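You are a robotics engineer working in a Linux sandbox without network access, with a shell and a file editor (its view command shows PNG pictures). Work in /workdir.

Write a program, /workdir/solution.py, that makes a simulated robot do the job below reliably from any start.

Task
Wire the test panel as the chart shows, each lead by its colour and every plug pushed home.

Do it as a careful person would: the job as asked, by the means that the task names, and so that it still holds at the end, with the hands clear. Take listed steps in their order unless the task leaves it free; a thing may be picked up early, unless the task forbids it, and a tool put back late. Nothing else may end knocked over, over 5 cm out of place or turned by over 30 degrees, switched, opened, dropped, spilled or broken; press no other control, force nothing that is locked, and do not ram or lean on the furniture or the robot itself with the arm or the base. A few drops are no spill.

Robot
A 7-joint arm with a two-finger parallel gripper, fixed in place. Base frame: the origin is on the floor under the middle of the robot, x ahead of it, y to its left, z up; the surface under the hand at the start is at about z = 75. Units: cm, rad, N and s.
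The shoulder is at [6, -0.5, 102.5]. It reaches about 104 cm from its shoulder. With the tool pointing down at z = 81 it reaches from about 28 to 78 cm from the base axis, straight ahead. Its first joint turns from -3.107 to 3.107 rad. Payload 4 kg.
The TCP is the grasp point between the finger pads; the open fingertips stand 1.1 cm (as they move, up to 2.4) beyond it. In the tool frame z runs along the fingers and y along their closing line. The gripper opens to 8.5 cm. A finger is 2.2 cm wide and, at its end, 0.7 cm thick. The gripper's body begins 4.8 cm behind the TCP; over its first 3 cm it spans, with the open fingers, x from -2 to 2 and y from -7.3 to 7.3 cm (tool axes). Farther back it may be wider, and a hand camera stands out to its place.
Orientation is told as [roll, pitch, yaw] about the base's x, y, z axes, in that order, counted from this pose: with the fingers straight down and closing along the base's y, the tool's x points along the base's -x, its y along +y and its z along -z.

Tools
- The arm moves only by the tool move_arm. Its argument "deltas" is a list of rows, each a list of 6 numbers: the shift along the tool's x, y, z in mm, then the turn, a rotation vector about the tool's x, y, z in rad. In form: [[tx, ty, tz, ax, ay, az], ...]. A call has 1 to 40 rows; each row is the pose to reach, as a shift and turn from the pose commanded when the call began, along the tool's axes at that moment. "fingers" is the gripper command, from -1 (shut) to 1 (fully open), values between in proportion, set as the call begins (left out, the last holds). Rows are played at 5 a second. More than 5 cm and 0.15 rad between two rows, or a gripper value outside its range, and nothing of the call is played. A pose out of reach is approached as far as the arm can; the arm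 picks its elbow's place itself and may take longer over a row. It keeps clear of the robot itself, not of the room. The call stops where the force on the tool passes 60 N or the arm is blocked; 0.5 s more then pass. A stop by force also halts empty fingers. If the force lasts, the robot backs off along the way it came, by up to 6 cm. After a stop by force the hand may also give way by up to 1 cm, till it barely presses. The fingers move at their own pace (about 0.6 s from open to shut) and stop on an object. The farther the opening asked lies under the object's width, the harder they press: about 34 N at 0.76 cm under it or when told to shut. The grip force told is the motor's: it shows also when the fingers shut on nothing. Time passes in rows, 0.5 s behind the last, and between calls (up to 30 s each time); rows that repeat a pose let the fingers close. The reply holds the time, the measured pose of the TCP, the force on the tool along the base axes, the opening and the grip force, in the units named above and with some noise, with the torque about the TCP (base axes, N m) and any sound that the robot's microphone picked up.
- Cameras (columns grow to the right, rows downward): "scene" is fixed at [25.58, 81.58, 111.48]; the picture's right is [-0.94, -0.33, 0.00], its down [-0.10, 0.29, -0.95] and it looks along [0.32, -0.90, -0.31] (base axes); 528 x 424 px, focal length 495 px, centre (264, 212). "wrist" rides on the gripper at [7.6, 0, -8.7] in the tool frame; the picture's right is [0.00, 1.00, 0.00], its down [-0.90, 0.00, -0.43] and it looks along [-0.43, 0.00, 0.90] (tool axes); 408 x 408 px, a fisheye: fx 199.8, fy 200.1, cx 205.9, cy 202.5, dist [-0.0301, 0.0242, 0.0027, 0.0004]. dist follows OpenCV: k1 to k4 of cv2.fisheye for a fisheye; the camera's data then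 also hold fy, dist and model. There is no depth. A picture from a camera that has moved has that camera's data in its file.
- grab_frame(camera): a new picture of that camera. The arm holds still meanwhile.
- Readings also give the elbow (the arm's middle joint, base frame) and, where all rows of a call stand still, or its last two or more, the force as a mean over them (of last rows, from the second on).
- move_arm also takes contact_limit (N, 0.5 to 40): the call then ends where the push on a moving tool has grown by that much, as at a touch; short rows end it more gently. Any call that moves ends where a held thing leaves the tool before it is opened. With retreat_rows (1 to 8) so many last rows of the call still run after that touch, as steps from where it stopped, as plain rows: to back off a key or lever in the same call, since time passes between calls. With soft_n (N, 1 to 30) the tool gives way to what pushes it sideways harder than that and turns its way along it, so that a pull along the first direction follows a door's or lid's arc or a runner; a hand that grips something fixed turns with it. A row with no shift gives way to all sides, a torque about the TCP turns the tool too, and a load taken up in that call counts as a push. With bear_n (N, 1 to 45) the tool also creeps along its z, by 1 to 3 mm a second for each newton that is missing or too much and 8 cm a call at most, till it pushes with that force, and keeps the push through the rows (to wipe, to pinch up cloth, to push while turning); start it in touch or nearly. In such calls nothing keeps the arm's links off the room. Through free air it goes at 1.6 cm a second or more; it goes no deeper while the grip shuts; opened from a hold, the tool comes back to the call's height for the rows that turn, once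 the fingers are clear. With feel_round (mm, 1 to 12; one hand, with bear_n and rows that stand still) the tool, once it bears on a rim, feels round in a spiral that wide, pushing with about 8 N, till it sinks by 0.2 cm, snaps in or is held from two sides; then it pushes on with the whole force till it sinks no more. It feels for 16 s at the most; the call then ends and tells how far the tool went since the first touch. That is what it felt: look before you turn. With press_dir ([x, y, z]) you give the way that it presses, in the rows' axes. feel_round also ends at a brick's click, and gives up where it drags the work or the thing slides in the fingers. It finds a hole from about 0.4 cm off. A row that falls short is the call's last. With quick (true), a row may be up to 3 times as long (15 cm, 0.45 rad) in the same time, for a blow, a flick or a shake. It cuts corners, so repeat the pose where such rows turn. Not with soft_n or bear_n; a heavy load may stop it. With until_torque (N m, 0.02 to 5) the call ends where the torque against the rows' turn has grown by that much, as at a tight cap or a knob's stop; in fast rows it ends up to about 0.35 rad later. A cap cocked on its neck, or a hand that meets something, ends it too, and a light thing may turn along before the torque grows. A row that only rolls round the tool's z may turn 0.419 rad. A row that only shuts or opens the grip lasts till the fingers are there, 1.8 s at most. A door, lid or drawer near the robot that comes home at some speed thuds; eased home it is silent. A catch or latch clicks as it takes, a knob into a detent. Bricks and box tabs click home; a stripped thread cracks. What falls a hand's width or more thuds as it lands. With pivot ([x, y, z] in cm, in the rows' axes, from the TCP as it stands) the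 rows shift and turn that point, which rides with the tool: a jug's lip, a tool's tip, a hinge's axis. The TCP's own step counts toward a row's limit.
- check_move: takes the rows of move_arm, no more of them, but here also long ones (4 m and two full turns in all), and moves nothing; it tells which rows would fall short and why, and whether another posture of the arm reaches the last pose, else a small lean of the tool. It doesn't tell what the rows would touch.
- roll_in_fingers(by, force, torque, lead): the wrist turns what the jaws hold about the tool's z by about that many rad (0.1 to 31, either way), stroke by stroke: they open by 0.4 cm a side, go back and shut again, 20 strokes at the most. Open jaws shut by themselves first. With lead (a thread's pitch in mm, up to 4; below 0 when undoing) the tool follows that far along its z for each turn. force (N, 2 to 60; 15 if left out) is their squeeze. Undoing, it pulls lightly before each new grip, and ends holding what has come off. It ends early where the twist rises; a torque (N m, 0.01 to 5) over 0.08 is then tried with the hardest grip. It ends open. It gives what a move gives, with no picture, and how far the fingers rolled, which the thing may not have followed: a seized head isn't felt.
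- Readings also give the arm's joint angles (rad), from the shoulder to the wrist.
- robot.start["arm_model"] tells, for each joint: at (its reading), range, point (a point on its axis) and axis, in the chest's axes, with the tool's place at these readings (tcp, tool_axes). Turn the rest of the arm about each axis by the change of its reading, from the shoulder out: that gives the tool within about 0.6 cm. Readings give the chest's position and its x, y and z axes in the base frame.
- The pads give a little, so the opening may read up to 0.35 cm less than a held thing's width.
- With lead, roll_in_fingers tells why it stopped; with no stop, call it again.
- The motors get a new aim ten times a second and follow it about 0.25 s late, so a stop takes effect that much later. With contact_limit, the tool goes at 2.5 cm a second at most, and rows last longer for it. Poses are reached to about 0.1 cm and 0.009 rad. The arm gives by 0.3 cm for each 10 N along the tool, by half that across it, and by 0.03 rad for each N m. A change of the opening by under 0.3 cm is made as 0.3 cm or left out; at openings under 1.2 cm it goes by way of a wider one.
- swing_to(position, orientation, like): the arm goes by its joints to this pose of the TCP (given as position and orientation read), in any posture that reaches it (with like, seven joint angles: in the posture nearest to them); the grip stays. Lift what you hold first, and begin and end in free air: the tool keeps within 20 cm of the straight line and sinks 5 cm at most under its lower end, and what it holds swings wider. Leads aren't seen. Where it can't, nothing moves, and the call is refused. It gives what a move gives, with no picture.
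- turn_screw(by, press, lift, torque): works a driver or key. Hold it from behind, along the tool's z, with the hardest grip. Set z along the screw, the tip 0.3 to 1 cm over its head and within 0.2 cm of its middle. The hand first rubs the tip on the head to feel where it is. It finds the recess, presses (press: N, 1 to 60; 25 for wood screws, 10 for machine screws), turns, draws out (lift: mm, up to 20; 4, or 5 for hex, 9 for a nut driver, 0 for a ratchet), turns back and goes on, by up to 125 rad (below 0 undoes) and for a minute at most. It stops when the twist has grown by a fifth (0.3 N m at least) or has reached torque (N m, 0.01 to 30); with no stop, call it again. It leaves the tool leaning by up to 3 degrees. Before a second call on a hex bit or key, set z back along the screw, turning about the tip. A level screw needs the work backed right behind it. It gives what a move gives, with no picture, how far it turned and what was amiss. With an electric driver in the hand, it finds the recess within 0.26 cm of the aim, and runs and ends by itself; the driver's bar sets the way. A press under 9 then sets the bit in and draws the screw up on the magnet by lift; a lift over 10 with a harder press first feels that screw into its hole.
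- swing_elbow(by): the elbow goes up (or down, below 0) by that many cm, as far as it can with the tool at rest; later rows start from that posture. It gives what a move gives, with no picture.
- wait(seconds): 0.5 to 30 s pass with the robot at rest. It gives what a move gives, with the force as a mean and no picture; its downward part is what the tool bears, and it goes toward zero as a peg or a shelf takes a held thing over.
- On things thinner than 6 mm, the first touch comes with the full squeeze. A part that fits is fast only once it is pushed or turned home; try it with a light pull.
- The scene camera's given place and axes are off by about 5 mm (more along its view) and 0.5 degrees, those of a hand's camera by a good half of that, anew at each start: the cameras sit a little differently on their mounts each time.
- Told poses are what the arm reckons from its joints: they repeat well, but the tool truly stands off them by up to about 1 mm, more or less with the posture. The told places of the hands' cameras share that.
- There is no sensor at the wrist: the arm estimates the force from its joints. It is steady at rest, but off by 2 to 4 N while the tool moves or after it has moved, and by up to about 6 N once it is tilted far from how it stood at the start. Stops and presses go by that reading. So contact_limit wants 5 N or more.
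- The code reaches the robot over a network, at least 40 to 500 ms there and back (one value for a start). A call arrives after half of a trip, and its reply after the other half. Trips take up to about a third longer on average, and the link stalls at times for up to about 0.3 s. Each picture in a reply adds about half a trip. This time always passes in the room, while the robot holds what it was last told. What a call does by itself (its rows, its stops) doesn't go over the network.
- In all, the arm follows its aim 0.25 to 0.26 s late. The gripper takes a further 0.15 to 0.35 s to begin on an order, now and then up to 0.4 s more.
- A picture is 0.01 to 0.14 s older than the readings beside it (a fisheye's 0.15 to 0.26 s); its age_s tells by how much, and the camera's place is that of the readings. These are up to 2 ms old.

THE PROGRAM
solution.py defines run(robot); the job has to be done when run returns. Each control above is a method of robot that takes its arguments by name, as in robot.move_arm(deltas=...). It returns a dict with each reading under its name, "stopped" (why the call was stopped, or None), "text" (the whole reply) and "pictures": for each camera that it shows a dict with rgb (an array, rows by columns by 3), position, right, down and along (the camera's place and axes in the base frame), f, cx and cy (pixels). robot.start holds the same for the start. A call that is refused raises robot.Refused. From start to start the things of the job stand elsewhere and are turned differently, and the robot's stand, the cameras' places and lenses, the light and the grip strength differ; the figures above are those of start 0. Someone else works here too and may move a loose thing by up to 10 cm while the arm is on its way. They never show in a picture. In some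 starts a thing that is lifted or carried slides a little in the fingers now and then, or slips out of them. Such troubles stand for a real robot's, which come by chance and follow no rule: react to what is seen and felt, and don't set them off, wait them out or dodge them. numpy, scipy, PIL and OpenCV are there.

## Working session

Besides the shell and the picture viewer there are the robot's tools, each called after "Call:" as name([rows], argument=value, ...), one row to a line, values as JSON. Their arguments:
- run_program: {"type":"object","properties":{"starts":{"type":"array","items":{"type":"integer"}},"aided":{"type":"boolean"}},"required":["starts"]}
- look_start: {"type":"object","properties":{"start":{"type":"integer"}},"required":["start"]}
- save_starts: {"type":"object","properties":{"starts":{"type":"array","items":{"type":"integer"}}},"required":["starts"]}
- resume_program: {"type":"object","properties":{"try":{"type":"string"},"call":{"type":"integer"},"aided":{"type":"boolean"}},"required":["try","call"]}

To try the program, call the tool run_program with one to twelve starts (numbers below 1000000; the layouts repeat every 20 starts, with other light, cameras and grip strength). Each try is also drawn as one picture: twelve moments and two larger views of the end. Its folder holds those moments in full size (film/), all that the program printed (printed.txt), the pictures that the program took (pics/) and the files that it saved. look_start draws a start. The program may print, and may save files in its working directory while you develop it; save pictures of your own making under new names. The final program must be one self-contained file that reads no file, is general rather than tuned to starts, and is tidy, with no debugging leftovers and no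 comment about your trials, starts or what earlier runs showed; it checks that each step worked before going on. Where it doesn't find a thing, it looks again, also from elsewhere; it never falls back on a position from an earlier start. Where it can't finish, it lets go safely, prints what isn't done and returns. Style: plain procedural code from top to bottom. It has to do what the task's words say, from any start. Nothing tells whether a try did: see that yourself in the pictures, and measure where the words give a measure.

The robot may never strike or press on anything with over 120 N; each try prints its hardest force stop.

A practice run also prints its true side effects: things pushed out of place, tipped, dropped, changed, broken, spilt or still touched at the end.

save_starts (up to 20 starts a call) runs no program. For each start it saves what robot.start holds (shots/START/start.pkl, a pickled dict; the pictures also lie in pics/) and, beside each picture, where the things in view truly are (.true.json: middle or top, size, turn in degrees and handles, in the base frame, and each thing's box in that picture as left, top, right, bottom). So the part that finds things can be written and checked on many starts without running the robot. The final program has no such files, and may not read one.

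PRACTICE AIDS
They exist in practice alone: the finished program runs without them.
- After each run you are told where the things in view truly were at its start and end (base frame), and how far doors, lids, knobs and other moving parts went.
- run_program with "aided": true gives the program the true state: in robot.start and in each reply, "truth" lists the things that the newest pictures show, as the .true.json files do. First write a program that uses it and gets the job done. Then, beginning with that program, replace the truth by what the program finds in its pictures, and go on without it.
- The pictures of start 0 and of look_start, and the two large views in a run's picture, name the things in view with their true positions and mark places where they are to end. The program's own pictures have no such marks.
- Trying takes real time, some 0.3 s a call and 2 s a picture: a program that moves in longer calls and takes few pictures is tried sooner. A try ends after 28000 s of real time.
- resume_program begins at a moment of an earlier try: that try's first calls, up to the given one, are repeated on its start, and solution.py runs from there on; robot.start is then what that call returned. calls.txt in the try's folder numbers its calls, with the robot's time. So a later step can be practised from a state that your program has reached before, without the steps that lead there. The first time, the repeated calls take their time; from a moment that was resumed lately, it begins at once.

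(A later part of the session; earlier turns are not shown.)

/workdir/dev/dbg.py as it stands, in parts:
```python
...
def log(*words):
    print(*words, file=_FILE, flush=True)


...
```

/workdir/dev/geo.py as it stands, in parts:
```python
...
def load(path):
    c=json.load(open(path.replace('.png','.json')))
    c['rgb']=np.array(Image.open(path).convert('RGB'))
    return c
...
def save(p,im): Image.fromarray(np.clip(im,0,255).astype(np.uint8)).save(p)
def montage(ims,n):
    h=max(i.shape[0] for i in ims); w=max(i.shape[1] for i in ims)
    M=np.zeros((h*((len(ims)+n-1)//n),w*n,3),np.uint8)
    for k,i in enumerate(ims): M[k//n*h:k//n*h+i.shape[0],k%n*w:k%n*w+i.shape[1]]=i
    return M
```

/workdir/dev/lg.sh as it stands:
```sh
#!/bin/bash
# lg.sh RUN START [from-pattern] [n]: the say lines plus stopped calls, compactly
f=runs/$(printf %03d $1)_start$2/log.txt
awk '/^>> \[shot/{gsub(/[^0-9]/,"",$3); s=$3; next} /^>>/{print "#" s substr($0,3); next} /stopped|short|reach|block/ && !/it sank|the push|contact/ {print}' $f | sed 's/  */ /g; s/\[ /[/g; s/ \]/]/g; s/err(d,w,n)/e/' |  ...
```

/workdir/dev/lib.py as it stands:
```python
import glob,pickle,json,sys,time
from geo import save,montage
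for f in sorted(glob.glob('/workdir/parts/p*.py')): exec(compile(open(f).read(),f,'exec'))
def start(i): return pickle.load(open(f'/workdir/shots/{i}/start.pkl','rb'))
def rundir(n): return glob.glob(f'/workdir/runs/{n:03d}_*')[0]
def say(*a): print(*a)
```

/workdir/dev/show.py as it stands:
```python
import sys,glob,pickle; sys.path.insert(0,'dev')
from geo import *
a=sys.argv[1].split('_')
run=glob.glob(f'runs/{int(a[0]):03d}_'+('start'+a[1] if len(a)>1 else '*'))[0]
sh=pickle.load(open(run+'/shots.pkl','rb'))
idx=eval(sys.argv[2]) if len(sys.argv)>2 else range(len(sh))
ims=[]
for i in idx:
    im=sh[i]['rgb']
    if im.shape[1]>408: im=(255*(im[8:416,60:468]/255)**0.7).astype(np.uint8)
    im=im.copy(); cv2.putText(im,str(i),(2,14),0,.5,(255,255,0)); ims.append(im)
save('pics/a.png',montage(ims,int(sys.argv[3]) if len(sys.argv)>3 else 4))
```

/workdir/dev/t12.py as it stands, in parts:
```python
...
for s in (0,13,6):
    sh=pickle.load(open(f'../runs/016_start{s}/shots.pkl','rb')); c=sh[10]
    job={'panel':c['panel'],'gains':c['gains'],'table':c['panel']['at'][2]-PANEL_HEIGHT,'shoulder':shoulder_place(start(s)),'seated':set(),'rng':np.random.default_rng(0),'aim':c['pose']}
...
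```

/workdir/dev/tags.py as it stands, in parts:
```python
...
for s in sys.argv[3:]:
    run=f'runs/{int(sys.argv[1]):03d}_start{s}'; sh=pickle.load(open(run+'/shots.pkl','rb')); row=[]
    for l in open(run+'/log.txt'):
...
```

```bash
cd /workdir; for s in 6 12; do echo "--- $s"; W=150 dev/lg.sh 20 $s | grep -v "spotted\|confirm\|plans\|gripped"; done
```

```text
--- 6
#5 panel [26.92 -61.44 79.36] 0.8197729 0.8670982 35 0.08 [1. 1.05 1.12]
#5 chart 146.09
#5 ===== white 0 []
#9 faces [-12.3 -38.5 -4.1] rpy [1. 4. -96.] e [-0.26 -0.13 -0.13] yaw 0.6 tilt -3.9 [(3.3, 1, 0.91), (3.9, 39, 0.94), (4.5, 80, 0.96), (4.6, -36, 0.9
#9 plan 0.4 open 2.9 slant 50 up 1.0 stretch 52.23
#11 held [-12.3 -38.4 1.] rpy [-0. 0. -95.] e [-0.24 -0.05 -0.01] yaw 0.7 tilt -0.1 1.6
#11 [scene 12] hang t68 [-20.7 11.5 -1.7] y70 t2; [-26.8 13.3 22.4] y78 t72;
#13 held [2.2 4.5 2.6] rpy e [0.01 -0.1 0.06] yaw 1.1 tilt -2.0 1.6
#13 push USB 4 [0.1 -0.08 0.18] [-2.6 0.71 2.5] {'snap'} 7.9
 t87.9 [0.06 4.41 2.95] [0.01 -0.71 -1.58] F [0.5, 1.8, 4.3] w 1.6 q [-0.72 0.85 0.49 1.74 1.12 0.02 1.4] el 130.1 stopped in row 8: the force on the 
#13 press [0.1 -0.07 0.18] [-1.8 0.51 4.3] {'snap'}
#13 [scene 14] USB in t92 [-10. 7.9 -3.6] y-87 t83; [2.2 4.4 1.4] y89 t0;
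#13 ===== white 1 ['USB']
#17 faces [-10.2 8.1 -3.2] rpy [-52. 1. -179.] e [0.19 -0.39 0.09] yaw -0.2 tilt 6.0 [(3.2, -15, 0.87), (5.2, 28, 0.88), (4.2, -77, 0.92), (3.0, -51, 
#17 plan 5.99 open 2.4 slant 12 up 0.79 stretch 58.74
#18 ===== white 2 ['USB']
#21 faces [-10.2 8.9 -3.6] rpy [-27. 8. 179.] e [0.21 -0.09 -0.15] yaw 2.3 tilt -2.8 [(2.9, -26, 0.91), (4.7, 23, 0.86), (2.7, -81, 0.96), (2.7, -27, 
#21 plan 4.95 open 3.5 slant 38 up 0.97 stretch 70.18
#23 held [-10.4 8.3 1.4] rpy [-15. 5. 168.] e [0.23 -0.09 0.08] yaw -1.0 tilt 1.0 1.6
#24 held [7.7 13.8 2.1] rpy e [0.27 -0.09 0.13] yaw 0.3 tilt -2.1 1.6
#24 push COMPUTER 4 [-1.04 -0.14 0.07] [-5.8 1.52 15.9] set() 14.8
#24 press [-1.56 -0.14 -0.3] [-8.7 -1.47 40.6] set()
#25 held [8.1 13.8 0.6] rpy e [0.94 -0.1 0.07] yaw 0.1 tilt -7.7 1.6
#25 push COMPUTER 7 [0.63 -0.12 -0.18] [-7. 0.52 13.6] set() 18.0
 t216.9 [5.55 13.8 1.67] [0.01 -1.02 -1.57] F [-1.3, 5.8, 5.4] w 1.6 q [-0.74 1.05 0.22 1.53 2. 0.52 0.49] el 123.39 stopped in row 15: the force on t
#25 press [0.61 -0.09 -0.21] [-5.8 -1.28 5.4] set()
#25 lay down [-14.63 6.66 -1.05] 1.6
#25 [scene 26] laid down t231 [-14.9 6.9 -3.4] y87 t68; [2.2 4.4 1.4] y88 t0;
#25 ===== white 3 ['USB']
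#29 faces [-15.1 7. -3.5] rpy [-2. 26. 178.] e [0.2 -0.1 -0.03] yaw 0.5 tilt -3.6 [(3.3, -1, 0.89), (5.8, 40, 0.9), (5.1, -67, 0.92), (5.0, -40, 0.91)
#29 plan 0.3 open 2.9 slant 50 up 0.9 stretch 65.46
#31 held [-15.9 7.1 1.4] rpy [-2. 26. 178.] e [0.23 -0.13 0.05] yaw 0.7 tilt -3.7 1.6
#32 held [7.7 13.9 2.1] rpy e [0.19 -0.07 0.08] yaw 0.3 tilt -3.8 1.6
#32 push COMPUTER 4 [0.25 -0.08 -0.06] [-1.2 1. 5.4] {'snap'} 5.5
 t278.6 [6.05 13.81 2.21] [0.01 -0.72 -1.57] F [0.4, 0.8, 5.1] w 1.6 q [-0.89 0.98 0.1 1.32 0.96 0.4 1.68] el 125.81 stopped in row 9: the force on th
#32 press [0.26 -0.07 -0.06] [-0.8 0.4 5.1] {'snap'}
#32 [scene 33] COMPUTER in t283 [7.8 13.8 0.9] y89 t2; [2.2 4.4 1.4] y88 t0;
#32 ===== red 0 []
#37 faces [-21.3 -3.9 -4.] rpy [1. -0. -92.] e [-0.18 -0.17 -0.12] yaw 0.6 tilt -0.3 [(3.4, 0, 0.99), (3.5, 1, 0.99)]
#37 reach 23 would fall short: row 21, 22, 23 (row 21: joint 6, 7 at its end (1 is at the shoulder); short by 0.5 cm and 0.663 rad; a
#37 reach 23 would fall short: row 22, 23 (row 22: joint 6, 7 at its end (1 is at the shoulder); short by 0.8 cm and 1.466 rad; anoth
#37 reach 23 would fall short: row 21, 22, 23 (row 21: joint 6, 7 at its end (1 is at the shoulder); short by 0.5 cm and 0.663 rad; a
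#37 reach 23 would fall short: row 22, 23 (row 22: joint 6, 7 at its end (1 is at the shoulder); short by 0.7 cm and 1.326 rad; anoth
#37 reach 23 would fall short: row 22, 23 (row 22: joint 6, 7 at its end (1 is at the shoulder); short by 0.8 cm and 1.466 rad; anoth
#37 reach 23 would fall short: row 22, 23 (row 22: joint 6, 7 at its end (1 is at the shoulder); short by 0.6 cm and 1.03 rad; anothe
#37 reach 23 would fall short: row 22, 23 (row 22: joint 6, 7 at its end (1 is at the shoulder); short by 0.7 cm and 1.326 rad; anoth
#37 reach 22 would fall short: row 20, 21, 22 (row 20: joint 6, 7 at its end (1 is at the shoulder); short by 0.3 cm and 0.035 rad; a
#37 plan 1.4 open 3.0 slant 50 up 1.0 stretch 55.43
#39 held [-21.3 -3.9 1.1] rpy [-0. 0. -80.] e [-0.26 -0.12 -0.15] yaw -0.0 tilt -0.0 1.12
#39 [scene 40] hang t329 [-21.1 1.7 -2.1] y65 t3; [-26.8 4.2 22.5] y79 t78;
#41 held [2.2 -4.5 2.7] rpy e [-0.2 -0.15 -0.07] yaw 0.3 tilt -8.1 1.08
#41 push POWER 4 [0.19 -0.1 0.38] [-1.4 0.8 4.4] {'snap'} 9.2
 t350.6 [0.28 -4.65 3.28] [0.02 -0.71 -1.57] F [1.0, 1.1, 6.6] w 1.08 q [-0.84 0.81 0.56 1.88 0.66 -0.19 1.99] el 131.2 stopped in row 7: the force on
#41 press [0.17 -0.11 0.37] [-1.1 1. 6.6] {'snap'}
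#41 [scene 42] POWER in t355 [-13.6 -1.1 -3.3] y54 t74; [2.2 -4.5 1.6] y-89 t4;
#41 ===== red 1 ['POWER']
#45 faces [-13.7 -0.9 -3.4] rpy [66. 16. 165.] e [0.13 -0.15 0.08] yaw -12.2 tilt -0.1 [(3.0, -22, 0.98), (3.0, 66, 0.99)]
#45 plan 0.8 open 2.4 slant 46 up 0.88 stretch 61.63
#47 held [-14.4 -1.6 1.4] rpy [66. 16. 165.] e [0.06 -0.2 0.06] yaw -0.2 tilt -1.1 1.12
#47 lay down [-16.85 -0.86 -0.96] 1.12
#47 [scene 48] laid down t416 [-13.2 -0.2 -3.9] y-4 t90; [2.1 -4.6 1.7] y86 t3;
#47 ===== red 2 ['POWER']
#50 faces [-13.3 -0.1 -4.1] rpy [-5. 1. 86.] e [0.12 0.08 -0.21] yaw 0.0 tilt -0.6 [(3.8, -4, 0.98), (4.1, -3, 0.96)]
#50 plan 8.35 open 3.6 slant 25 up 0.97 stretch 45.75
#51 ===== red 3 ['POWER']
#53 faces [-12.5 0.7 -3.9] rpy [-5. 0. 82.] e [-0. 0.12 -0.05] yaw -0.2 tilt -0.4 [(2.7, -5, 0.96), (2.8, -5, 0.94)]
#53 plan 7.77 open 3.6 slant 25 up 0.99 stretch 39.16
#55 held [-12.8 0.8 1.1] rpy [-7. -3. 59.] e [-0.28 -0.02 -0.] yaw -2.4 tilt -2.9 1.16
#55 lay down [-14.91 -2.24 -0.81] 1.16
#55 [scene 56] laid down t484 [-15.5 -2. -3.8] y20 t90; [2.1 -4.6 1.7] y86 t3;
#55 ===== red 4 ['POWER']
#55 regrip POWER 1.08 [-0.07 -0.02 0.16]
#55 [scene 57] hang t503 [-25.1 1.5 -0.4] y88 t41; [-26.5 4.3 22.3] y79 t70;
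#58 held [2.2 -4.5 2.7] rpy e [0.15 -0.14 0.12] yaw 0.1 tilt -0.8 1.08
#58 push POWER 4 [0.01 -0.08 -0.08] [-2.2 -0.19 4.2] {'snap'} 4.6
 t520.0 [0.22 -4.57 2.67] [0. -0.73 -1.58] F [0.6, 1.6, 4.2] w 1.08 q [-1.11 0.77 0.12 1.88 2.36 0.26 0.42] el 132.7 stopped in row 8: the force on th
#58 press [0.01 -0.08 -0.08] [-1.6 0.61 4.2] {'snap'}
#58 [scene 59] POWER in t525 [-12.5 -3.5 -3.9] y6 t90; [2.1 -4.6 1.4] y89 t1;
#58 ===== red 5 ['POWER']
#61 faces [-12.5 -3.4 -4.] rpy [-4. -2. 98.] e [0.11 0.01 -0.17] yaw 1.0 tilt -1.6 [(2.9, -4, 0.97), (2.9, -4, 0.96)]
#61 plan 0.4 open 2.4 slant 50 up 1.0 stretch 52.97
#63 held [-12.5 -3.4 1.1] rpy [0. 0. 98.] e [0.01 0.05 -0.1] yaw 0.2 tilt -0.5 1.12
#64 held [7.7 -13.3 2.9] rpy e [0.04 -0.17 0.05] yaw 1.4 tilt 0.0 1.12
#64 push 12 V POWER 4 [0.16 -0.21 -0.15] [-2. 0.51 2.9] {'snap'} 5.5
 t568.6 [5.7 -13.53 2.82] [0.01 -0.71 -1.58] F [0.2, 0.9, 5.8] w 1.12 q [-0.96 0.91 0.74 1.78 1.16 -0.39 1.55] el 127.9 stopped in row 8: the force on
#64 press [0.16 -0.22 -0.14] [-0.9 0.2 5.8] {'snap'}
#64 [scene 65] 12 V POWER in t573 [7.6 -13.6 1.4] y88 t0; [2.1 -4.6 1.4] y89 t1;
#64 ===== blue 0 []
#69 faces [-18.5 -24.5 -3.9] rpy [0. 0. -66.] e [-0.2 -0.06 -0.18] yaw 0.2 tilt -0.5 [(2.2, 0, 0.97), (8.1, 39, 0.97), (4.9, 89, 0.98), (7.9, -39, 0.9
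#69 reach 5 would fall short: row 3, 4, 5 (row 3: joint 6, 7 at its end (1 is at the shoulder); short by 1.5 cm and 0.122 rad; anoth
#69 reach 5 would fall short: row 3, 4, 5 (row 3: joint 6, 7 at its end (1 is at the shoulder); short by 1.2 cm and 0.087 rad; anoth
#69 reach 5 would fall short: row 3, 4, 5 (row 3: joint 6, 7 at its end (1 is at the shoulder); short by 1.5 cm and 0.122 rad; anoth
#69 reach 4 would fall short: row 3, 4 (row 3: joint 6, 7 at its end (1 is at the shoulder); short by 3.8 cm and 0.262 rad; another 
#69 reach 5 would fall short: row 3, 4, 5 (row 3: joint 6, 7 at its end (1 is at the shoulder); short by 1.2 cm and 0.087 rad; anoth
#69 reach 4 would fall short: row 3, 4 (row 3: joint 7 at its end (1 is at the shoulder); short by 3.6 cm and 0.244 rad; another pos
#69 reach 4 would fall short: row 3, 4 (row 3: joint 6, 7 at its end (1 is at the shoulder); short by 3.8 cm and 0.262 rad; another 
#69 reach 5 would fall short: row 3, 4, 5 (row 3: joint 6, 7 at its end (1 is at the shoulder); short by 3.1 cm and 0.279 rad; anoth
#69 reach 5 would fall short: row 4, 5 (row 4: joint 7 at its end (1 is at the shoulder); short by 1.9 cm and 0.157 rad; another pos
#69 reach 4 would fall short: row 3, 4 (row 3: joint 6, 7 at its end (1 is at the shoulder); short by 2.9 cm and 0.175 rad; another 
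#69 ===== blue 1 []
#73 faces [-18.4 -24.5 -3.9] rpy [1. 1. -66.] e [-0.19 -0.06 -0.16] yaw -0.0 tilt -0.5 [(2.3, 0, 0.98), (7.7, 44, 0.95), (5.2, 86, 0.99), (8.2, -37, 0
#73 reach 5 would fall short: row 2, 3, 4, 5 (row 2: joint 6, 7 at its end (1 is at the shoulder); short by 2.7 cm and 0.227 rad; an
#73 reach 5 would fall short: row 2, 3, 4, 5 (row 2: joint 6, 7 at its end (1 is at the shoulder); short by 2.3 cm and 0.175 rad; an
#73 reach 5 would fall short: row 2, 3, 4, 5 (row 2: joint 6, 7 at its end (1 is at the shoulder); short by 2.7 cm and 0.227 rad; an
#73 reach 4 would fall short: row 2, 3, 4 (row 2: joint 6, 7 at its end (1 is at the shoulder); short by 4.0 cm and 0.279 rad; anoth
#73 reach 5 would fall short: row 2, 3, 4, 5 (row 2: joint 6, 7 at its end (1 is at the shoulder); short by 2.3 cm and 0.175 rad; an
#73 reach 4 would fall short: row 2, 3, 4 (row 2: joint 6, 7 at its end (1 is at the shoulder); short by 3.7 cm and 0.244 rad; anoth
#73 reach 4 would fall short: row 2, 3, 4 (row 2: joint 6, 7 at its end (1 is at the shoulder); short by 4.0 cm and 0.279 rad; anoth
#73 reach 5 would fall short: row 1, 2, 3, 4, 5 (row 1: joint 6, 7 at its end (1 is at the shoulder); short by 0.8 cm and 0.07 rad; 
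#73 reach 5 would fall short: row 3, 4, 5 (row 3: joint 6, 7 at its end (1 is at the shoulder); short by 2.2 cm and 0.192 rad; anoth
#73 reach 4 would fall short: row 2, 3, 4 (row 2: joint 6, 7 at its end (1 is at the shoulder); short by 3.1 cm and 0.192 rad; anoth
#73 ===== blue 2 []
#77 faces [-18.5 -24.5 -4.] rpy [-0. 1. -66.] e [-0.2 -0.06 -0.2] yaw 0.2 tilt -0.6 [(2.1, 0, 0.97), (7.7, 41, 0.97), (4.6, 89, 0.98), (7.4, -38, 0.97
#79 faces [-30.4 2.5 -3.9] rpy [1. 0. 114.] e [0.03 0.09 -0.13] yaw 0.5 tilt -0.2 [(3.2, 0, 0.98), (8.7, 30, 0.97), (5.9, -86, 0.99), (8.3, -54, 0.95)
#79 reach 12 would fall short: row 11, 12 (row 11: joint 7 at its end (1 is at the shoulder); short by 0.8 cm and 0.105 rad; another 
#79 reach 12 would fall short: row 11, 12 (row 11: joint 7 at its end (1 is at the shoulder); short by 0.8 cm and 0.105 rad; another 
#79 reach 12 would fall short: row 12 (row 12: joint 6, 7 at its end (1 is at the shoulder); short by 5.9 cm and 0.0 rad; another pos
#79 reach 12 would fall short: row 11, 12 (row 11: joint 7 at its end (1 is at the shoulder); short by 2.0 cm and 0.297 rad; another 
#79 plan 1.4 open 3.4 slant 25 up 1.0 stretch 35.64
#81 held [-18.5 -24.5 1.1] rpy [0. 0. -55.] e [-0.3 0.01 -0.14] yaw -0.5 tilt -0.2 1.52
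#81 lay down [-28. -11.83 -1.23] 1.52
#81 [scene 82] laid down t692 [-23.4 2.7 -3.7] y-87 t90; [-21.7 -11. -3.7] y54 t90;
#81 ===== blue 3 []
#86 faces [-21.8 -11. -3.8] rpy [89. 0. 32.] e [-0.11 -0.11 -0.04] yaw 44.1 tilt -0.5 [(5.2, -9, 0.95), (6.4, 10, 0.97), (3.2, 88, 0.98), (10.8, -42, 
#88 faces [-23.6 2.7 -3.7] rpy [90. -1. 33.] e [-0.12 -0.06 -0.17] yaw -60.9 tilt -1.3 [(5.6, 1, 0.96), (6.1, 11, 0.98), (3.4, 89, 0.98), (6.1, -15, 0
#88 plan 1.4 open 3.1 slant 25 up 1.0 stretch 26.83
#90 held [-21.8 -10.9 1.1] rpy [89. 0. 20.] e [-0.26 -0.13 -0.05] yaw -24.2 tilt -1.0 1.2
#90 lay down [-26.24 20.27 -0.85] 1.2
#90 [scene 91] laid down t745 [-32.9 -5.9 -3.5] y0 t90; [-28.1 21.5 -3.6] y24 t90;
#90 ===== blue 4 []
#95 faces [-27.9 21.7 -3.9] rpy [-1. -1. 116.] e [0.06 0.11 -0.13] yaw 1.0 tilt -1.0 [(3.2, 0, 0.97), (9.8, 41, 0.97), (6.0, -88, 0.98), (10.1, -41, 0
#95 plan 0.4 open 2.8 slant 50 up 1.0 stretch 48.98
#97 held [-27.9 21.7 1.2] rpy [-0. 0. 116.] e [0.06 0.06 -0.06] yaw 1.0 tilt -0.2 1.48
#97 [scene 98] hang t776 [-21.9 8.1 -0.7] y-21 t4; [-26.8 13.3 22.4] y79 t70;
#99 held [-1.8 4.6 2.9] rpy e [0.08 -0.09 -0.06] yaw 0.1 tilt -0.8 1.48
#99 push M1 4 [0.2 -0.07 -0.] [-2.5 0.41 4.3] {'snap'} 7.7
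 t795.9 [-3.68 4.46 2.79] [0. -0.72 -1.58] F [0.2, 2.7, 4.7] w 1.48 q [-0.61 0.83 0.55 1.85 2.48 0.06 -0.02] el 130.59 stopped in row 7: the force on 
#99 press [0.19 -0.06 -0.01] [-2.7 0.21 4.7] {'snap'}
#99 [scene 100] M1 in t800 [-14.6 4.2 -3.7] y47 t86; [-1.8 4.4 1.3] y89 t0;
#99 ===== blue 5 ['M1']
#103 faces [-14.7 4.3 -3.9] rpy [-0. 4. 138.] e [0.1 -0.03 -0.22] yaw 0.6 tilt -0.4 [(2.5, 0, 0.97), (7.5, 37, 0.95), (4.8, 85, 0.98), (7.9, -46, 0.99
#103 plan 1.24 open 2.8 slant 38 up 1.0 stretch 63.0
#105 held [-14.7 4.3 1.1] rpy [-0. 0. 138.] e [0.05 -0.08 -0.12] yaw -0.4 tilt 3.7 1.48
#106 held [-1.8 12.8 2.1] rpy e [-0.05 -0.11 0.03] yaw 0.1 tilt -1.1 1.48
#106 push SHOULDER 4 [0.2 -0.02 0.08] [-3.9 -0.29 4.7] {'snap'} 4.4
 t844.6 [-3.88 12.81 1.9] [0.02 -0.93 -1.6] F [-0.6, 0.8, 4.0] w 1.48 q [-0.41 0.99 0.57 1.79 2.09 0.3 0.12] el 125.4 stopped in row 8: the force on t
#106 press [0.19 -0.03 0.09] [-0.8 -0.6 4.] {'snap'}
#106 [scene 107] SHOULDER in t849 [-1.8 12.8 0.5] y89 t0; [-1.8 4.4 1.3] y89 t0;
#106 ===== yellow 0 []
#110 faces [-16. 28.7 -3.8] rpy [-3. 1. 92.] e [0.07 0.12 -0.08] yaw -0.2 tilt -1.4 [(2.7, -2, 0.95), (4.3, 64, 0.91), (3.7, 79, 0.95), (7.4, -46, 0.9
#110 plan 0.4 open 2.8 slant 50 up 1.0 stretch 52.37
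#112 held [-15.9 28.7 1.2] rpy [-0. 0. 92.] e [0.08 0.09 -0.06] yaw -0.0 tilt -2.2 1.48
#112 [scene 113] hang t889 [-26.8 -4. 22.4] y79 t72; [-19.2 -4.9 -1.5] y89 t2;
#114 held [-1.9 -12.9 2.] rpy e [-0. -0.04 0.07] yaw 0.6 tilt -2.0 1.52
#114 push ELBOW 4 [0.1 -0.13 0.] [-5.7 0.52 5.3] {'snap'} 4.3
 t905.0 [-3.78 -13.03 1.9] [0.02 -0.71 -1.57] F [0.3, 1.7, 3.5] w 1.48 q [-0.81 0.87 0.83 2.1 0.78 -0.55 1.92] el 129.29 stopped in row 8: the force o
#114 press [0.09 -0.14 0.] [-1.7 0.31 3.5] {'snap'}
#114 [scene 115] ELBOW in t909 [-1.9 -13. 0.5] y89 t1; [-13. -6.5 -3.6] y-5 t89;
#114 ===== yellow 1 ['ELBOW']
#118 faces [-13. -6.4 -3.7] rpy [91. 2. 178.] e [0.04 -0.18 0.12] yaw -19.8 tilt -0.7 [(3.2, 0, 0.97), (3.6, 4, 0.96), (2.0, -89, 0.98), (9.6, -36, 0.
#118 ===== yellow 2 ['ELBOW']
#121 faces [-13. -6.4 -3.8] rpy [91. 2. 178.] e [0.01 -0.19 0.11] yaw -19.3 tilt -0.9 [(3.1, -1, 0.98), (9.4, 33, 0.96), (2.0, -89, 0.98), (3.9, -4, 0
#121 ===== yellow 3 ['ELBOW']
#124 faces [-13. -6.4 -3.7] rpy [91. 2. 178.] e [0.02 -0.17 0.12] yaw -26.9 tilt -0.6 [(2.9, 0, 0.98), (3.2, 3, 0.96), (1.8, -89, 0.98), (8.7, -36, 0.
#124 ===== yellow 4 ['ELBOW']
#124 regrip ELBOW 1.48 [-0.1 -0.02 0.04]
#124 [scene 125] hang t977 [-26.9 -4.1 22.3] y79 t70; [-21.6 -4.4 -1.7] y-85 t2;
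#126 held [-1.8 -12.9 2.1] rpy e [0.03 -0.07 0.15] yaw 0.1 tilt -0.1 1.48
#126 push ELBOW 4 [0.01 -0.12 0.02] [-2.5 -0.19 4.8] {'snap'} 4.4
 t993.3 [-3.69 -12.98 2.] [0.01 -0.71 -1.58] F [-0.3, 2.5, 4.5] w 1.48 q [-0.74 0.93 0.96 2.1 0.87 -0.61 1.77] el 127.3 stopped in row 7: the force on
#126 press [-0.01 -0.11 0.02] [-2.5 -0.29 4.5] {'snap'}
#126 [scene 127] ELBOW in t998 [-1.9 -13. 0.4] y89 t0; [-13.8 -5.8 -3.6] y-10 t89;
#126 ===== yellow 5 ['ELBOW']
#130 faces [-13.7 -5.6 -3.7] rpy [91. 2. 173.] e [-0.01 -0.16 0.16] yaw -30.4 tilt -0.6 [(3.3, 0, 0.98), (3.7, 4, 0.96), (2.1, -88, 0.99), (9.4, -36, 
#130 ===== yellow 6 ['ELBOW']
#133 faces [-13.7 -5.6 -3.7] rpy [91. 2. 173.] e [0. -0.16 0.16] yaw -26.6 tilt -0.6 [(3.1, -2, 0.98), (9.3, 37, 0.96), (1.9, -89, 0.98), (3.7, -5, 0.
#133 ===== yellow 7 ['ELBOW']
#136 faces [-13.7 -5.6 -3.7] rpy [91. 2. 173.] e [0.01 -0.17 0.17] yaw -28.0 tilt -0.7 [(3.2, 0, 0.98), (3.6, 3, 0.96), (2.0, -88, 0.99), (9.4, -36, 0
#136 ===== yellow 8 ['ELBOW']
#136 regrip ELBOW 1.48 [-0.08 0.02 -0.01]
#136 [scene 137] hang t1067 [-26.8 -4.2 22.3] y79 t72; [-21.1 -4. -1.9] y-84 t2;
#138 held [-1.8 -12.8 2.1] rpy e [0.1 -0.11 0.21] yaw 0.2 tilt -2.9 1.48
#138 push ELBOW 4 [0.01 -0.1 0.01] [-3.3 -1.39 4.5] {'snap'} 5.1
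 t1084.2 [-3.76 -12.95 1.94] [0. -0.74 -1.57] F [-1.3, 2.3, 5.1] w 1.48 q [-1.64 0.78 -0.4 2.09 2.44 0.56 0.64] el 132.68 stopped in row 7: the force 
#138 press [0. -0.11 0.01] [-2.3 -1.29 5.1] {'snap'}
#138 [scene 139] ELBOW in t1089 [-1.9 -13. 0.5] y89 t1; [-13.9 -5.5 -3.6] y-12 t89;
#138 ===== yellow 9 ['ELBOW']
#142 faces [-13.8 -5.3 -3.7] rpy [90. 2. 171.] e [0.01 -0.14 0.16] yaw -13.3 tilt -0.6 [(3.0, 1, 0.98), (3.3, 5, 0.97), (1.9, -89, 0.99), (4.7, -7, 0.
#144 shares {'M1': 1.0, 'M2': 0.0, 'USB': 1.0, 'POWER': 1.0, 'SHOULDER': 1.0, 'ELBOW': 1.0, 'COMPUTER': 1.0, '12 V POWER': 1.0}
--- 12
#5 panel [66.66 16.78 79.44] 0.8543508 0.9328811 36 0.11 [1. 1.07 1.15]
#5 chart 148.39
#5 ===== white 0 []
#9 faces [-14. -36.7 -4.1] rpy [2. 2. -90.] e [-0.08 0.03 -0.11] yaw 0.3 tilt -2.3 [(2.7, 1, 0.91), (3.3, 39, 0.95), (3.7, 78, 0.96), (4.4, -37, 0.86)
#9 plan 0.4 open 2.9 slant 50 up 1.0 stretch 46.73
#11 held [-14. -36.7 1.1] rpy [-0. -0. -90.] e [-0.1 0.03 -0.] yaw 0.4 tilt -0.1 1.6
#11 [scene 12] hang t56 [-18.4 9.7 -1.5] y72 t7; [-26.9 13.3 22.4] y79 t76;
#13 held [2.2 4.5 2.6] rpy e [-0.07 -0.02 0.03] yaw 1.0 tilt -6.1 1.6
#13 push USB 4 [-0.19 -0.01 0.11] [-1.8 0.6 2.1] {'snap'} 8.5
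 t75.7 [-0.26 4.46 2.83] [0.02 -0.72 -0.02] F [-2.0, 0.7, 2.7] w 1.6 q [0.81 0.82 0.5 1.85 0.01 -0.1 2.55] el 131.08 stopped in row 8: the force on th
#13 press [-0.2 -0. 0.1] [-2. 0.7 2.7] {'snap'}
#13 [scene 14] USB in t80 [-13.2 8.5 -3.6] y76 t75; [1.9 4.5 1.5] y-89 t1;
#13 ===== white 1 ['USB']
#17 faces [-13.2 8.5 -3.8] rpy [-0. 18. 166.] e [0.06 -0. -0.15] yaw 0.4 tilt -2.9 [(2.7, 0, 0.95), (4.1, 37, 0.91), (5.4, 75, 0.97), (5.7, -38, 0.93)
#17 plan 0.45 open 2.9 slant 50 up 0.95 stretch 67.45
#19 held [-13.8 8.7 1.1] rpy [0. 18. 167.] e [-0.06 -0.01 -0.19] yaw 0.7 tilt -6.0 1.6
#20 held [7.7 13.9 2.1] rpy e [0.02 -0.04 -0.14] yaw 0.4 tilt -7.3 1.6
#20 push COMPUTER 4 [0.24 -0. 0.04] [-0.3 0.3 2.6] {'snap'} 7.1
 t125.9 [5.7 13.85 2.24] [0.02 -0.72 -0.01] F [-0.9, 0.3, 2.1] w 1.6 q [0.89 0.98 0.56 1.49 -0.19 0.15 2.62] el 125.71 stopped in row 9: the force on 
#20 press [0.24 0. 0.04] [-0.9 0.3 2.1] {'snap'}
#20 [scene 21] COMPUTER in t130 [7.5 13.9 0.9] y-89 t3; [1.9 4.5 1.5] y-89 t0;
#20 ===== red 0 []
#24 faces [-13.3 30.9 -3.9] rpy [-6. -0. 89.] e [-0.16 -0.01 0.03] yaw -0.1 tilt -0.2 [(3.3, -7, 0.98), (3.3, -6, 0.97)]
#24 plan 0.4 open 2.4 slant 50 up 1.0 stretch 52.11
#26 held [-13.2 30.9 1.] rpy [0. -0. 89.] e [-0.15 -0.01 -0.01] yaw -1.1 tilt -0.1 1.12
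#26 [scene 27] hang t164 [-26.8 4.3 22.5] y80 t72; [-20. 2.3 -1.5] y84 t4;
#28 held [2.2 -4.6 2.6] rpy e [-0.16 -0. -0.06] yaw -0.2 tilt -6.9 1.09
#28 push POWER 4 [0.07 0.01 0.17] [-1.2 0.8 2.8] {'snap'} 9.8
 t184.4 [0.17 -4.51 2.96] [0.01 -0.72 -0.02] F [-1.0, 0.4, 2.3] w 1.09 q [0.56 0.76 0.39 1.95 0.17 -0.22 2.59] el 132.91 stopped in row 8: the force o
#28 press [0.08 0.01 0.16] [-1. 0.4 2.3] {'snap'}
#28 [scene 29] POWER in t188 [2. -4.5 1.5] y-89 t3; [-14. -0.5 -3.4] y84 t69;
#28 ===== red 1 ['POWER']
#32 faces [-13.8 -0.5 -3.6] rpy [-1. 21. 175.] e [-0.08 -0. -0.15] yaw 0.8 tilt 0.3 [(3.3, 0, 0.98), (6.6, 46, 0.96)]
#32 plan 0.47 open 2.4 slant 50 up 0.93 stretch 63.92
#34 held [-14.6 -0.5 1.3] rpy [-1. 21. 175.] e [-0.06 -0.03 -0.1] yaw -0.1 tilt 0.0 1.09
#35 held [7.6 -13.2 2.9] rpy e [-0.09 -0.04 -0.13] yaw -0.2 tilt -0.1 1.09
#35 push 12 V POWER 4 [0.11 -0.07 -0.09] [-0.1 -0.2 1.3] {'snap'} 3.6
 t230.4 [5.55 -13.38 2.92] [0.01 -0.72 -0.01] F [-0.9, -0.5, 2.2] w 1.09 q [0.18 0.78 0.17 1.82 0.32 -0.17 2.7] el 132.31 stopped in row 8: the force 
#35 press [0.1 -0.07 -0.09] [-0.9 -0.5 2.2] {'snap'}
#35 [scene 36] 12 V POWER in t234 [2. -4.5 1.5] y-89 t3; [7.4 -13.4 1.4] y-89 t0;
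#35 ===== blue 0 []
#40 faces [-17.4 -8.4 -4.] rpy [-3. 0. 81.] e [-0.13 -0.09 -0.12] yaw 0.5 tilt -0.2 [(2.0, -3, 0.96), (3.5, 16, 0.94), (3.2, -83, 0.98), (5.6, -50, 0.
#40 plan 0.4 open 2.8 slant 50 up 1.0 stretch 42.29
#42 held [-17.4 -8.4 1.1] rpy [0. 0. 80.] e [-0.04 0.03 0.] yaw 1.4 tilt -0.2 1.52
#42 [scene 43] hang t274 [-26.9 13.3 22.4] y79 t71; [-20.3 7.5 -1.] y70 t11;
#44 held [-1.8 4.5 2.8] rpy e [-0.08 0.02 0.04] yaw -0.0 tilt -1.1 1.52
#44 push M1 4 [-0.01 -0.03 0.] [-1.6 -0. 1.6] {'snap'} 3.7
 t287.9 [-3.9 4.42 2.8] [0.02 -0.71 -0.01] F [-1.2, 1.1, 1.7] w 1.47 q [0.93 0.8 0.62 1.97 0.34 -0.17 2.17] el 131.4 stopped in row 7: the force on th
#44 press [-0.02 -0.02 0.] [-1.2 1.1 1.7] {'snap'}
#44 [scene 45] M1 in t292 [-2.1 4.4 1.3] y-89 t1; [-17.6 8.2 -3.7] y-89 t83;
#44 ===== blue 1 ['M1']
#48 faces [-17.4 8.2 -3.8] rpy [-0. 8. -180.] e [-0.14 0.05 -0.1] yaw -0.0 tilt -0.7 [(2.1, 0, 0.98), (6.6, 43, 0.96), (4.3, 88, 0.99), (6.6, -41, 0.9
#48 plan 0.78 open 2.3 slant 50 up 0.99 stretch 69.76
#50 held [-17.6 8.2 1.2] rpy [-0. 8. -180.] e [-0.25 -0.07 -0.06] yaw -0.8 tilt -3.7 1.52
#51 held [-1.8 12.7 2.1] rpy e [-0.16 -0.01 -0.12] yaw 1.2 tilt -5.0 1.52
#51 push SHOULDER 4 [0.21 0.09 0.66] [-1.2 -0. 1.5] set() 6.6
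 t338.8 [-3.74 12.86 1.97] [0.03 -0.74 -0.01] F [-1.5, 0.3, 2.7] w 1.47 q [1.09 0.9 0.65 1.82 0.22 -0.04 2.12] el 128.41 snap stopped in row 14: the f
#51 press [0.17 0.09 0.1] [-1.5 0.3 2.7] {'snap'}
#51 [scene 52] SHOULDER in t343 [-2.1 4.5 1.3] y-89 t1; [-2. 12.9 0.5] y-89 t2;
#51 ===== yellow 0 []
#55 faces [-13.8 3.4 -4.] rpy [5. 4. -73.] e [-0.11 0.08 -0.21] yaw 0.8 tilt -3.6 [(2.4, 5, 0.98), (4.8, 40, 0.97), (3.3, -78, 0.93), (4.7, -32, 0.9)]
#55 plan 0.4 open 2.8 slant 50 up 1.0 stretch 59.55
#57 held [-13.8 3.3 1.2] rpy [0. 0. -73.] e [-0.12 0.05 0.01] yaw 0.1 tilt -0.2 1.52
#57 [scene 58] hang t380 [-26.9 -8.5 -1.1] y65 t18; [-26.9 -4. 22.3] y79 t70;
#59 held [-1.7 -12.8 2.2] rpy e [-0.22 -0.05 -0.01] yaw -0.1 tilt -3.1 1.47
#59 push ELBOW 4 [-0.24 0.21 1.61] [0.1 2.4 9.8] set() 17.2
#60 held [-1.6 -12.6 2.] rpy e [-0.08 0.02 0.07] yaw 0.2 tilt -4.8 1.52
#60 push ELBOW 7 [0.38 0.74 1.31] [1.9 -0.9 14.1] set() 17.5
#60 lay down [-16. 19.34 -1.45] 1.47
#60 [scene 61] laid down t440 [-6.4 -5. -2.7] y23 t90; [-16.1 19.9 -3.7] y-49 t90;
#60 ===== yellow 1 []
#65 faces [-16.1 19.8 -3.8] rpy [88. -1. 54.] e [-0.11 -0.08 0.09] yaw 40.8 tilt -1.1 [(3.5, -2, 0.97), (7.2, 36, 0.95), (2.1, 87, 0.98), (3.6, -11, 0
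#66 faces [-6.4 -4.9 -2.9] rpy [93. 2. -57.] e [-0.05 -0.2 0.] yaw 37.3 tilt -1.8 [(3.4, -9, 0.93), (6.4, 47, 0.89), (2.5, -86, 0.88), (4.0, -17, 0.82
#66 plan 2.0 open 2.5 slant 25 up 1.0 stretch 43.25
#68 held [-16.1 19.8 1.2] rpy [88. -1. 54.] e [-0.06 -0.17 -0.05] yaw 20.4 tilt -0.9 1.2
#68 lay down [-26.14 4.39 -0.85] 1.2
#68 [scene 69] laid down t490 [-23.8 -22.5 -3.5] y-9 t90; [-26.9 4.1 -3.7] y83 t90;
#68 ===== yellow 2 []
#73 faces [-26.8 3.8 -3.8] rpy [89. 2. 158.] e [-0.18 -0.1 0.04] yaw 84.1 tilt -1.7 [(3.1, -2, 0.98), (6.8, 37, 0.95), (1.9, 89, 0.98), (3.1, -9, 0.91
#75 faces [-21.9 -1.4 -4.6] rpy [-39. 19. -78.] e [6.12 2.23 3.38] yaw -74.2 tilt -18.9 [(7.0, -38, 0.38), (7.5, 52, 0.43), (7.3, 69, 0.39), (7.3, -37
#75 plan 1.4 open 3.1 slant 25 up 1.0 stretch 50.03
#76 ===== yellow 3 []
#80 faces [-26.8 3.8 -3.8] rpy [89. 1. 158.] e [-0.15 -0.07 0.09] yaw -81.1 tilt -1.5 [(3.3, 0, 0.98), (4.2, 13, 0.94), (2.1, 88, 0.98), (3.5, -8, 0.9
#82 faces [-22.9 -22.2 -3.9] rpy [94. 1. -99.] e [-0.16 -0.12 -0.04] yaw 34.9 tilt -0.9 [(2.8, 11, 0.97), (2.9, 13, 0.95), (2.0, -85, 0.97), (7.0, -36
#82 plan 1.4 open 3.1 slant 25 up 1.0 stretch 49.95
#83 ===== yellow 4 []
#87 faces [-22.9 -22.2 -3.8] rpy [94. 1. -99.] e [-0.16 -0.1 -0.05] yaw 36.4 tilt -1.0 [(2.9, 10, 0.97), (3.0, 12, 0.95), (2.0, -85, 0.97), (6.7, -36,
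#89 faces [-26.8 3.8 -3.8] rpy [90. 1. 158.] e [-0.17 -0.1 0.08] yaw 72.7 tilt -1.3 [(3.3, 3, 0.98), (3.5, 7, 0.93), (1.8, 89, 0.98), (6.6, -36, 0.91)
#91 faces [-22.9 1.8 -4.] rpy [94. 5. 113.] e [-3.39 -0.35 2.94] yaw -28.7 tilt -4.7 [(6.3, -11, 0.42), (6.1, 44, 0.47), (6.1, -85, 0.45), (6.3, -55, 
#91 plan 2.0 open 2.5 slant 25 up 1.0 stretch 38.52
#92 ===== yellow 5 []
#96 faces [-26.8 3.8 -3.8] rpy [89. 2. 158.] e [-0.15 -0.07 0.08] yaw 83.7 tilt -1.7 [(3.4, 0, 0.98), (6.0, 31, 0.94), (2.1, 89, 0.98), (7.1, -35, 0.9
#98 faces [-22.9 -22.2 -3.9] rpy [94. 1. -99.] e [-0.17 -0.14 -0.06] yaw 36.1 tilt -0.9 [(2.9, 11, 0.98), (2.9, 12, 0.95), (2.0, -86, 0.97), (7.1, -35
#98 plan 1.4 open 3.1 slant 25 up 1.0 stretch 46.3
#99 ===== yellow 6 []
#103 faces [-26.8 3.8 -3.9] rpy [89. 2. 158.] e [-0.16 -0.12 0.09] yaw -85.8 tilt -1.5 [(3.2, 0, 0.98), (3.8, 10, 0.95), (2.0, 88, 0.98), (3.6, -12, 0
#105 faces [-22.8 -22.2 -3.8] rpy [94. 1. -99.] e [-0.16 -0.11 -0.09] yaw 32.0 tilt -0.7 [(3.1, 11, 0.98), (3.1, 13, 0.95), (2.2, -85, 0.97), (7.2, -3
#105 plan 2.0 open 2.5 slant 25 up 1.0 stretch 48.26
#106 ===== yellow 7 []
#110 faces [-22.8 -22.2 -3.8] rpy [94. 1. -99.] e [-0.16 -0.1 -0.06] yaw 34.8 tilt -0.9 [(2.9, 10, 0.98), (4.3, 30, 0.95), (1.9, -85, 0.98), (6.7, -36
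#112 faces [-26.7 3.8 -3.9] rpy [90. 1. 158.] e [-0.22 -0.11 0.06] yaw 67.1 tilt -1.4 [(3.6, 6, 0.98), (3.8, 10, 0.94), (2.1, 89, 0.98), (8.9, -36, 0.
#112 plan 2.0 open 2.5 slant 25 up 1.0 stretch 38.69
#113 ===== yellow 8 []
#117 faces [-26.8 3.8 -3.8] rpy [89. 1. 157.] e [-0.12 -0.11 0.07] yaw 78.4 tilt -1.5 [(3.0, 1, 0.98), (3.6, 13, 0.94), (1.7, 89, 0.98), (6.4, -36, 0.
#119 faces [-22.9 -22.3 -3.9] rpy [94. 1. -99.] e [-0.14 -0.13 -0.05] yaw 40.3 tilt -1.3 [(3.0, 11, 0.98), (3.0, 12, 0.95), (2.1, -85, 0.97), (7.2, -3
#121 faces [-23.5 2.3 -3.8] rpy [84. 3. -25.] e [3.82 0.18 -0.13] yaw -65.7 tilt -3.2 [(6.5, -18, 0.3), (6.9, 65, 0.33), (6.0, 84, 0.31), (6.8, -41, 0
#121 plan 1.4 open 3.1 slant 25 up 1.0 stretch 50.15
#122 ===== yellow 9 []
#126 faces [-26.8 3.8 -3.9] rpy [88. 2. 157.] e [-0.19 -0.13 0.07] yaw -83.7 tilt -1.8 [(3.5, 0, 0.98), (4.3, 12, 0.95), (2.2, 88, 0.98), (7.4, -35, 0
#128 faces [-22.9 -22.3 -3.8] rpy [94. 0. -99.] e [-0.14 -0.1 -0.06] yaw 25.5 tilt -0.2 [(3.0, 10, 0.98), (3.0, 12, 0.95), (2.1, -85, 0.98), (7.1, -36
#128 plan 2.0 open 2.5 slant 25 up 1.0 stretch 47.98
#131 shares {'M1': 1.0, 'M2': 0.0, 'USB': 1.0, 'POWER': 1.0, 'SHOULDER': 1.0, 'ELBOW': 0.0, 'COMPUTER': 0.79, '12 V POWER': 1.0}
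```

```bash
cd /workdir; W=110 dev/lg.sh 20 12 | grep -A4 "^#75 plan \|^#82 plan \|^#98 plan " | grep -v "=====\|spotted" | head -12; for s in 15 14; do echo "--- $s"; W=100 dev/lg.sh 20 $s | grep "=====\|push\|press\|lay down\|laid\| in t" | head -32; done; python3 dev/show.py 20_12 '[58,59,60,61]' 4
```

```text
#75 plan 1.4 open 3.1 slant 25 up 1.0 stretch 50.03
#76 confirm 0.98 [-0.06 0.93 -0.01]
--
#82 plan 1.4 open 3.1 slant 25 up 1.0 stretch 49.95
#83 confirm 0.98 [-0.08 0.93 -0.02]
--
#98 plan 1.4 open 3.1 slant 25 up 1.0 stretch 46.3
#99 confirm 0.98 [-0.08 0.73 -0.01]
--- 15
#5 ===== white 0 []
#13 push USB 4 [-0.46 0.44 0.96] [-0.2 1.4 0.4] set() 8.8
#13 lay down None 0.0
#13 [scene 14] laid down t88 [-11.8 11.6 -3.6] y26 t85; [9.3 10. -2.7] y-37 t96;
#13 ===== white 1 []
#19 ===== white 2 []
#26 ===== white 3 []
#31 ===== white 4 []
#36 ===== white 5 []
#43 ===== white 6 []
#48 ===== white 7 []
#53 ===== white 8 []
#60 ===== white 9 []
#65 ===== red 0 []
#73 push POWER 4 [0. -0.1 0.27] [-0.7 0.8 1.2] set() 6.9
#73 press [0.08 -0.09 0.2] [-0.1 0.3 3.8] set()
#74 push POWER 7 [-0.67 -0.05 0.31] [-6.61 -4.69 13.4] set() 17.9
#74 press [-0.66 -0.03 -0.25] [-1.2 -0.1 4.2] set()
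#74 lay down [-20. -19.38 -1.34] 1.08
#74 [scene 75] laid down t551 [-12.6 -2.6 -4.] y-19 t90; [-19.2 -16. -3.6] y65 t81;
#74 ===== red 1 []
#83 push POWER 4 [0. -0.06 -0.02] [0.5 1. 1.5] {'snap'} 7.4
#83 press [0.01 -0.06 -0.02] [0. 0.5 1.2] {'snap'}
#83 [scene 84] POWER in t609 [-13. 0.2 -3.6] y82 t72; [2. -4.5 1.3] y0 t1;
#83 ===== red 2 ['POWER']
#90 push 12 V POWER 4 [0.12 -0.18 -0.2] [0.4 0.9 0.] {'snap'} 4.0
#90 press [0.13 -0.18 -0.2] [-2.1 0.1 2.4] {'snap'}
#90 [scene 91] 12 V POWER in t659 [7.5 -13.4 1.3] y-89 t1; [2. -4.5 1.3] y0 t1;
#90 ===== blue 0 []
#99 push M1 4 [0. -0.04 0.01] [1. 1.2 1.1] {'snap'} 4.4
#99 press [0.02 -0.03 0.01] [-0. -0.1 1.1] {'snap'}
#99 [scene 100] M1 in t724 [-17.7 11.7 -3.3] y75 t81; [-2. 4.5 1.1] y88 t0;
--- 14
#5 ===== white 0 []
#13 push USB 4 [-0.78 -0.13 0.38] [4.79 7.91 5.3] set() 18.1
#13 press [-1.09 -0.11 -0.04] [-4.2 -3. 5.6] set()
#14 push USB 7 [-0.93 0.53 -0.2] [-2. -0.7 2.] set() 10.7
#14 press [-0.8 0.56 -0.14] [-1.6 -0.1 3.5] set()
#14 lay down [-16. -11.45 -1.18] 1.6
#14 [scene 15] laid down t142 [-15.5 -10.9 -3.6] y-24 t90; [1.2 3.1 0.9] y76 t89;
#14 ===== white 1 []
#22 ===== white 2 []
#31 ===== white 3 []
#40 ===== white 4 []
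#47 ===== white 5 []
#58 ===== white 6 []
#70 lay down [-26.42 -20.71 -0.84] 0.87
```

View /workdir/pics/a.png

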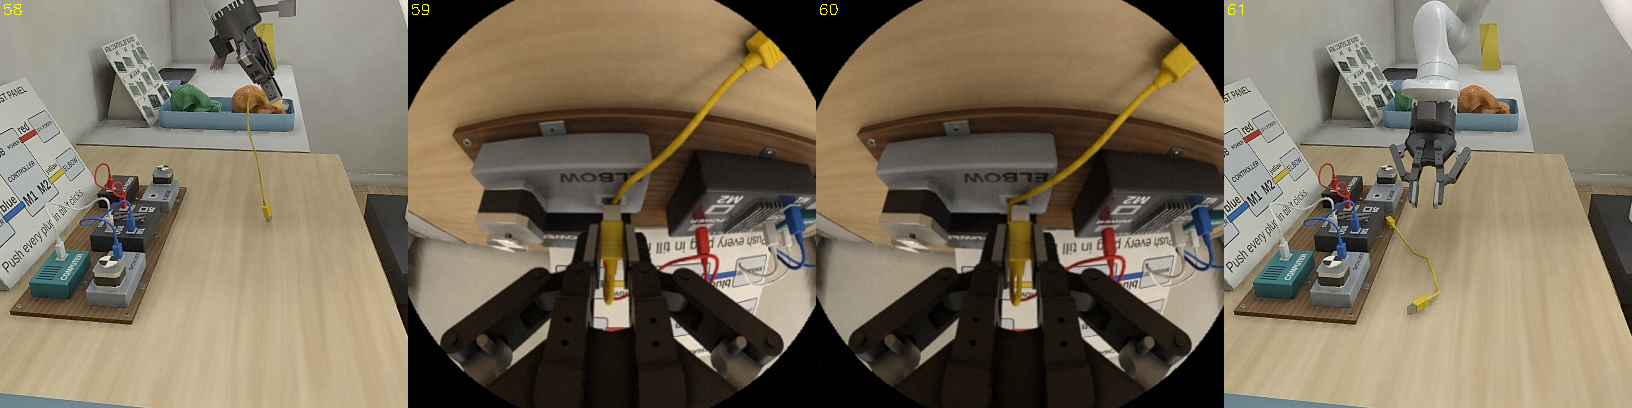

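```bash
cd /workdir; cat > dev/pre.py <<'EOF'
"""pre.py RUN regex starts: crops of the wrist shot before each push whose socket matches"""
import sys,re,pickle; sys.path.insert(0,'dev')
from lib import *
ims=[]
for s in sys.argv[3:]:
    run=f'runs/{int(sys.argv[1]):03d}_start{s}'; sh=pickle.load(open(run+'/shots.pkl','rb')); n=0
    for l in open(run+'/log.txt'):
        m=re.match(r'>> \[shot (\d+)',l)
        if m: n=int(m[1])
        m=re.match(r'>>   push (.*?) (\d) \[',l)
        if m and re.fullmatch(sys.argv[2],m[1]) and m[2]=='4':
            im=cv2.resize(sh[n]['rgb'][130:270,136:276],(200,200),interpolation=cv2.INTER_CUBIC)
            cv2.putText(im,f'{s}:{n} {m[1][:5]} {"ok" if "snap" in l else "NO"}',(2,14),0,.5,(0,255,0) if 'snap' in l else (255,0,0),2); ims.append(im)
save('pics/a.png',montage(ims[:32],8))
EOF
python3 dev/pre.py 20 'USB|POWER|M1|ELBOW' 0 1 3 6 7 12 14 15; python3 -c "import mujoco" 2>&1 | tail -1; nproc
```

```text
2
```

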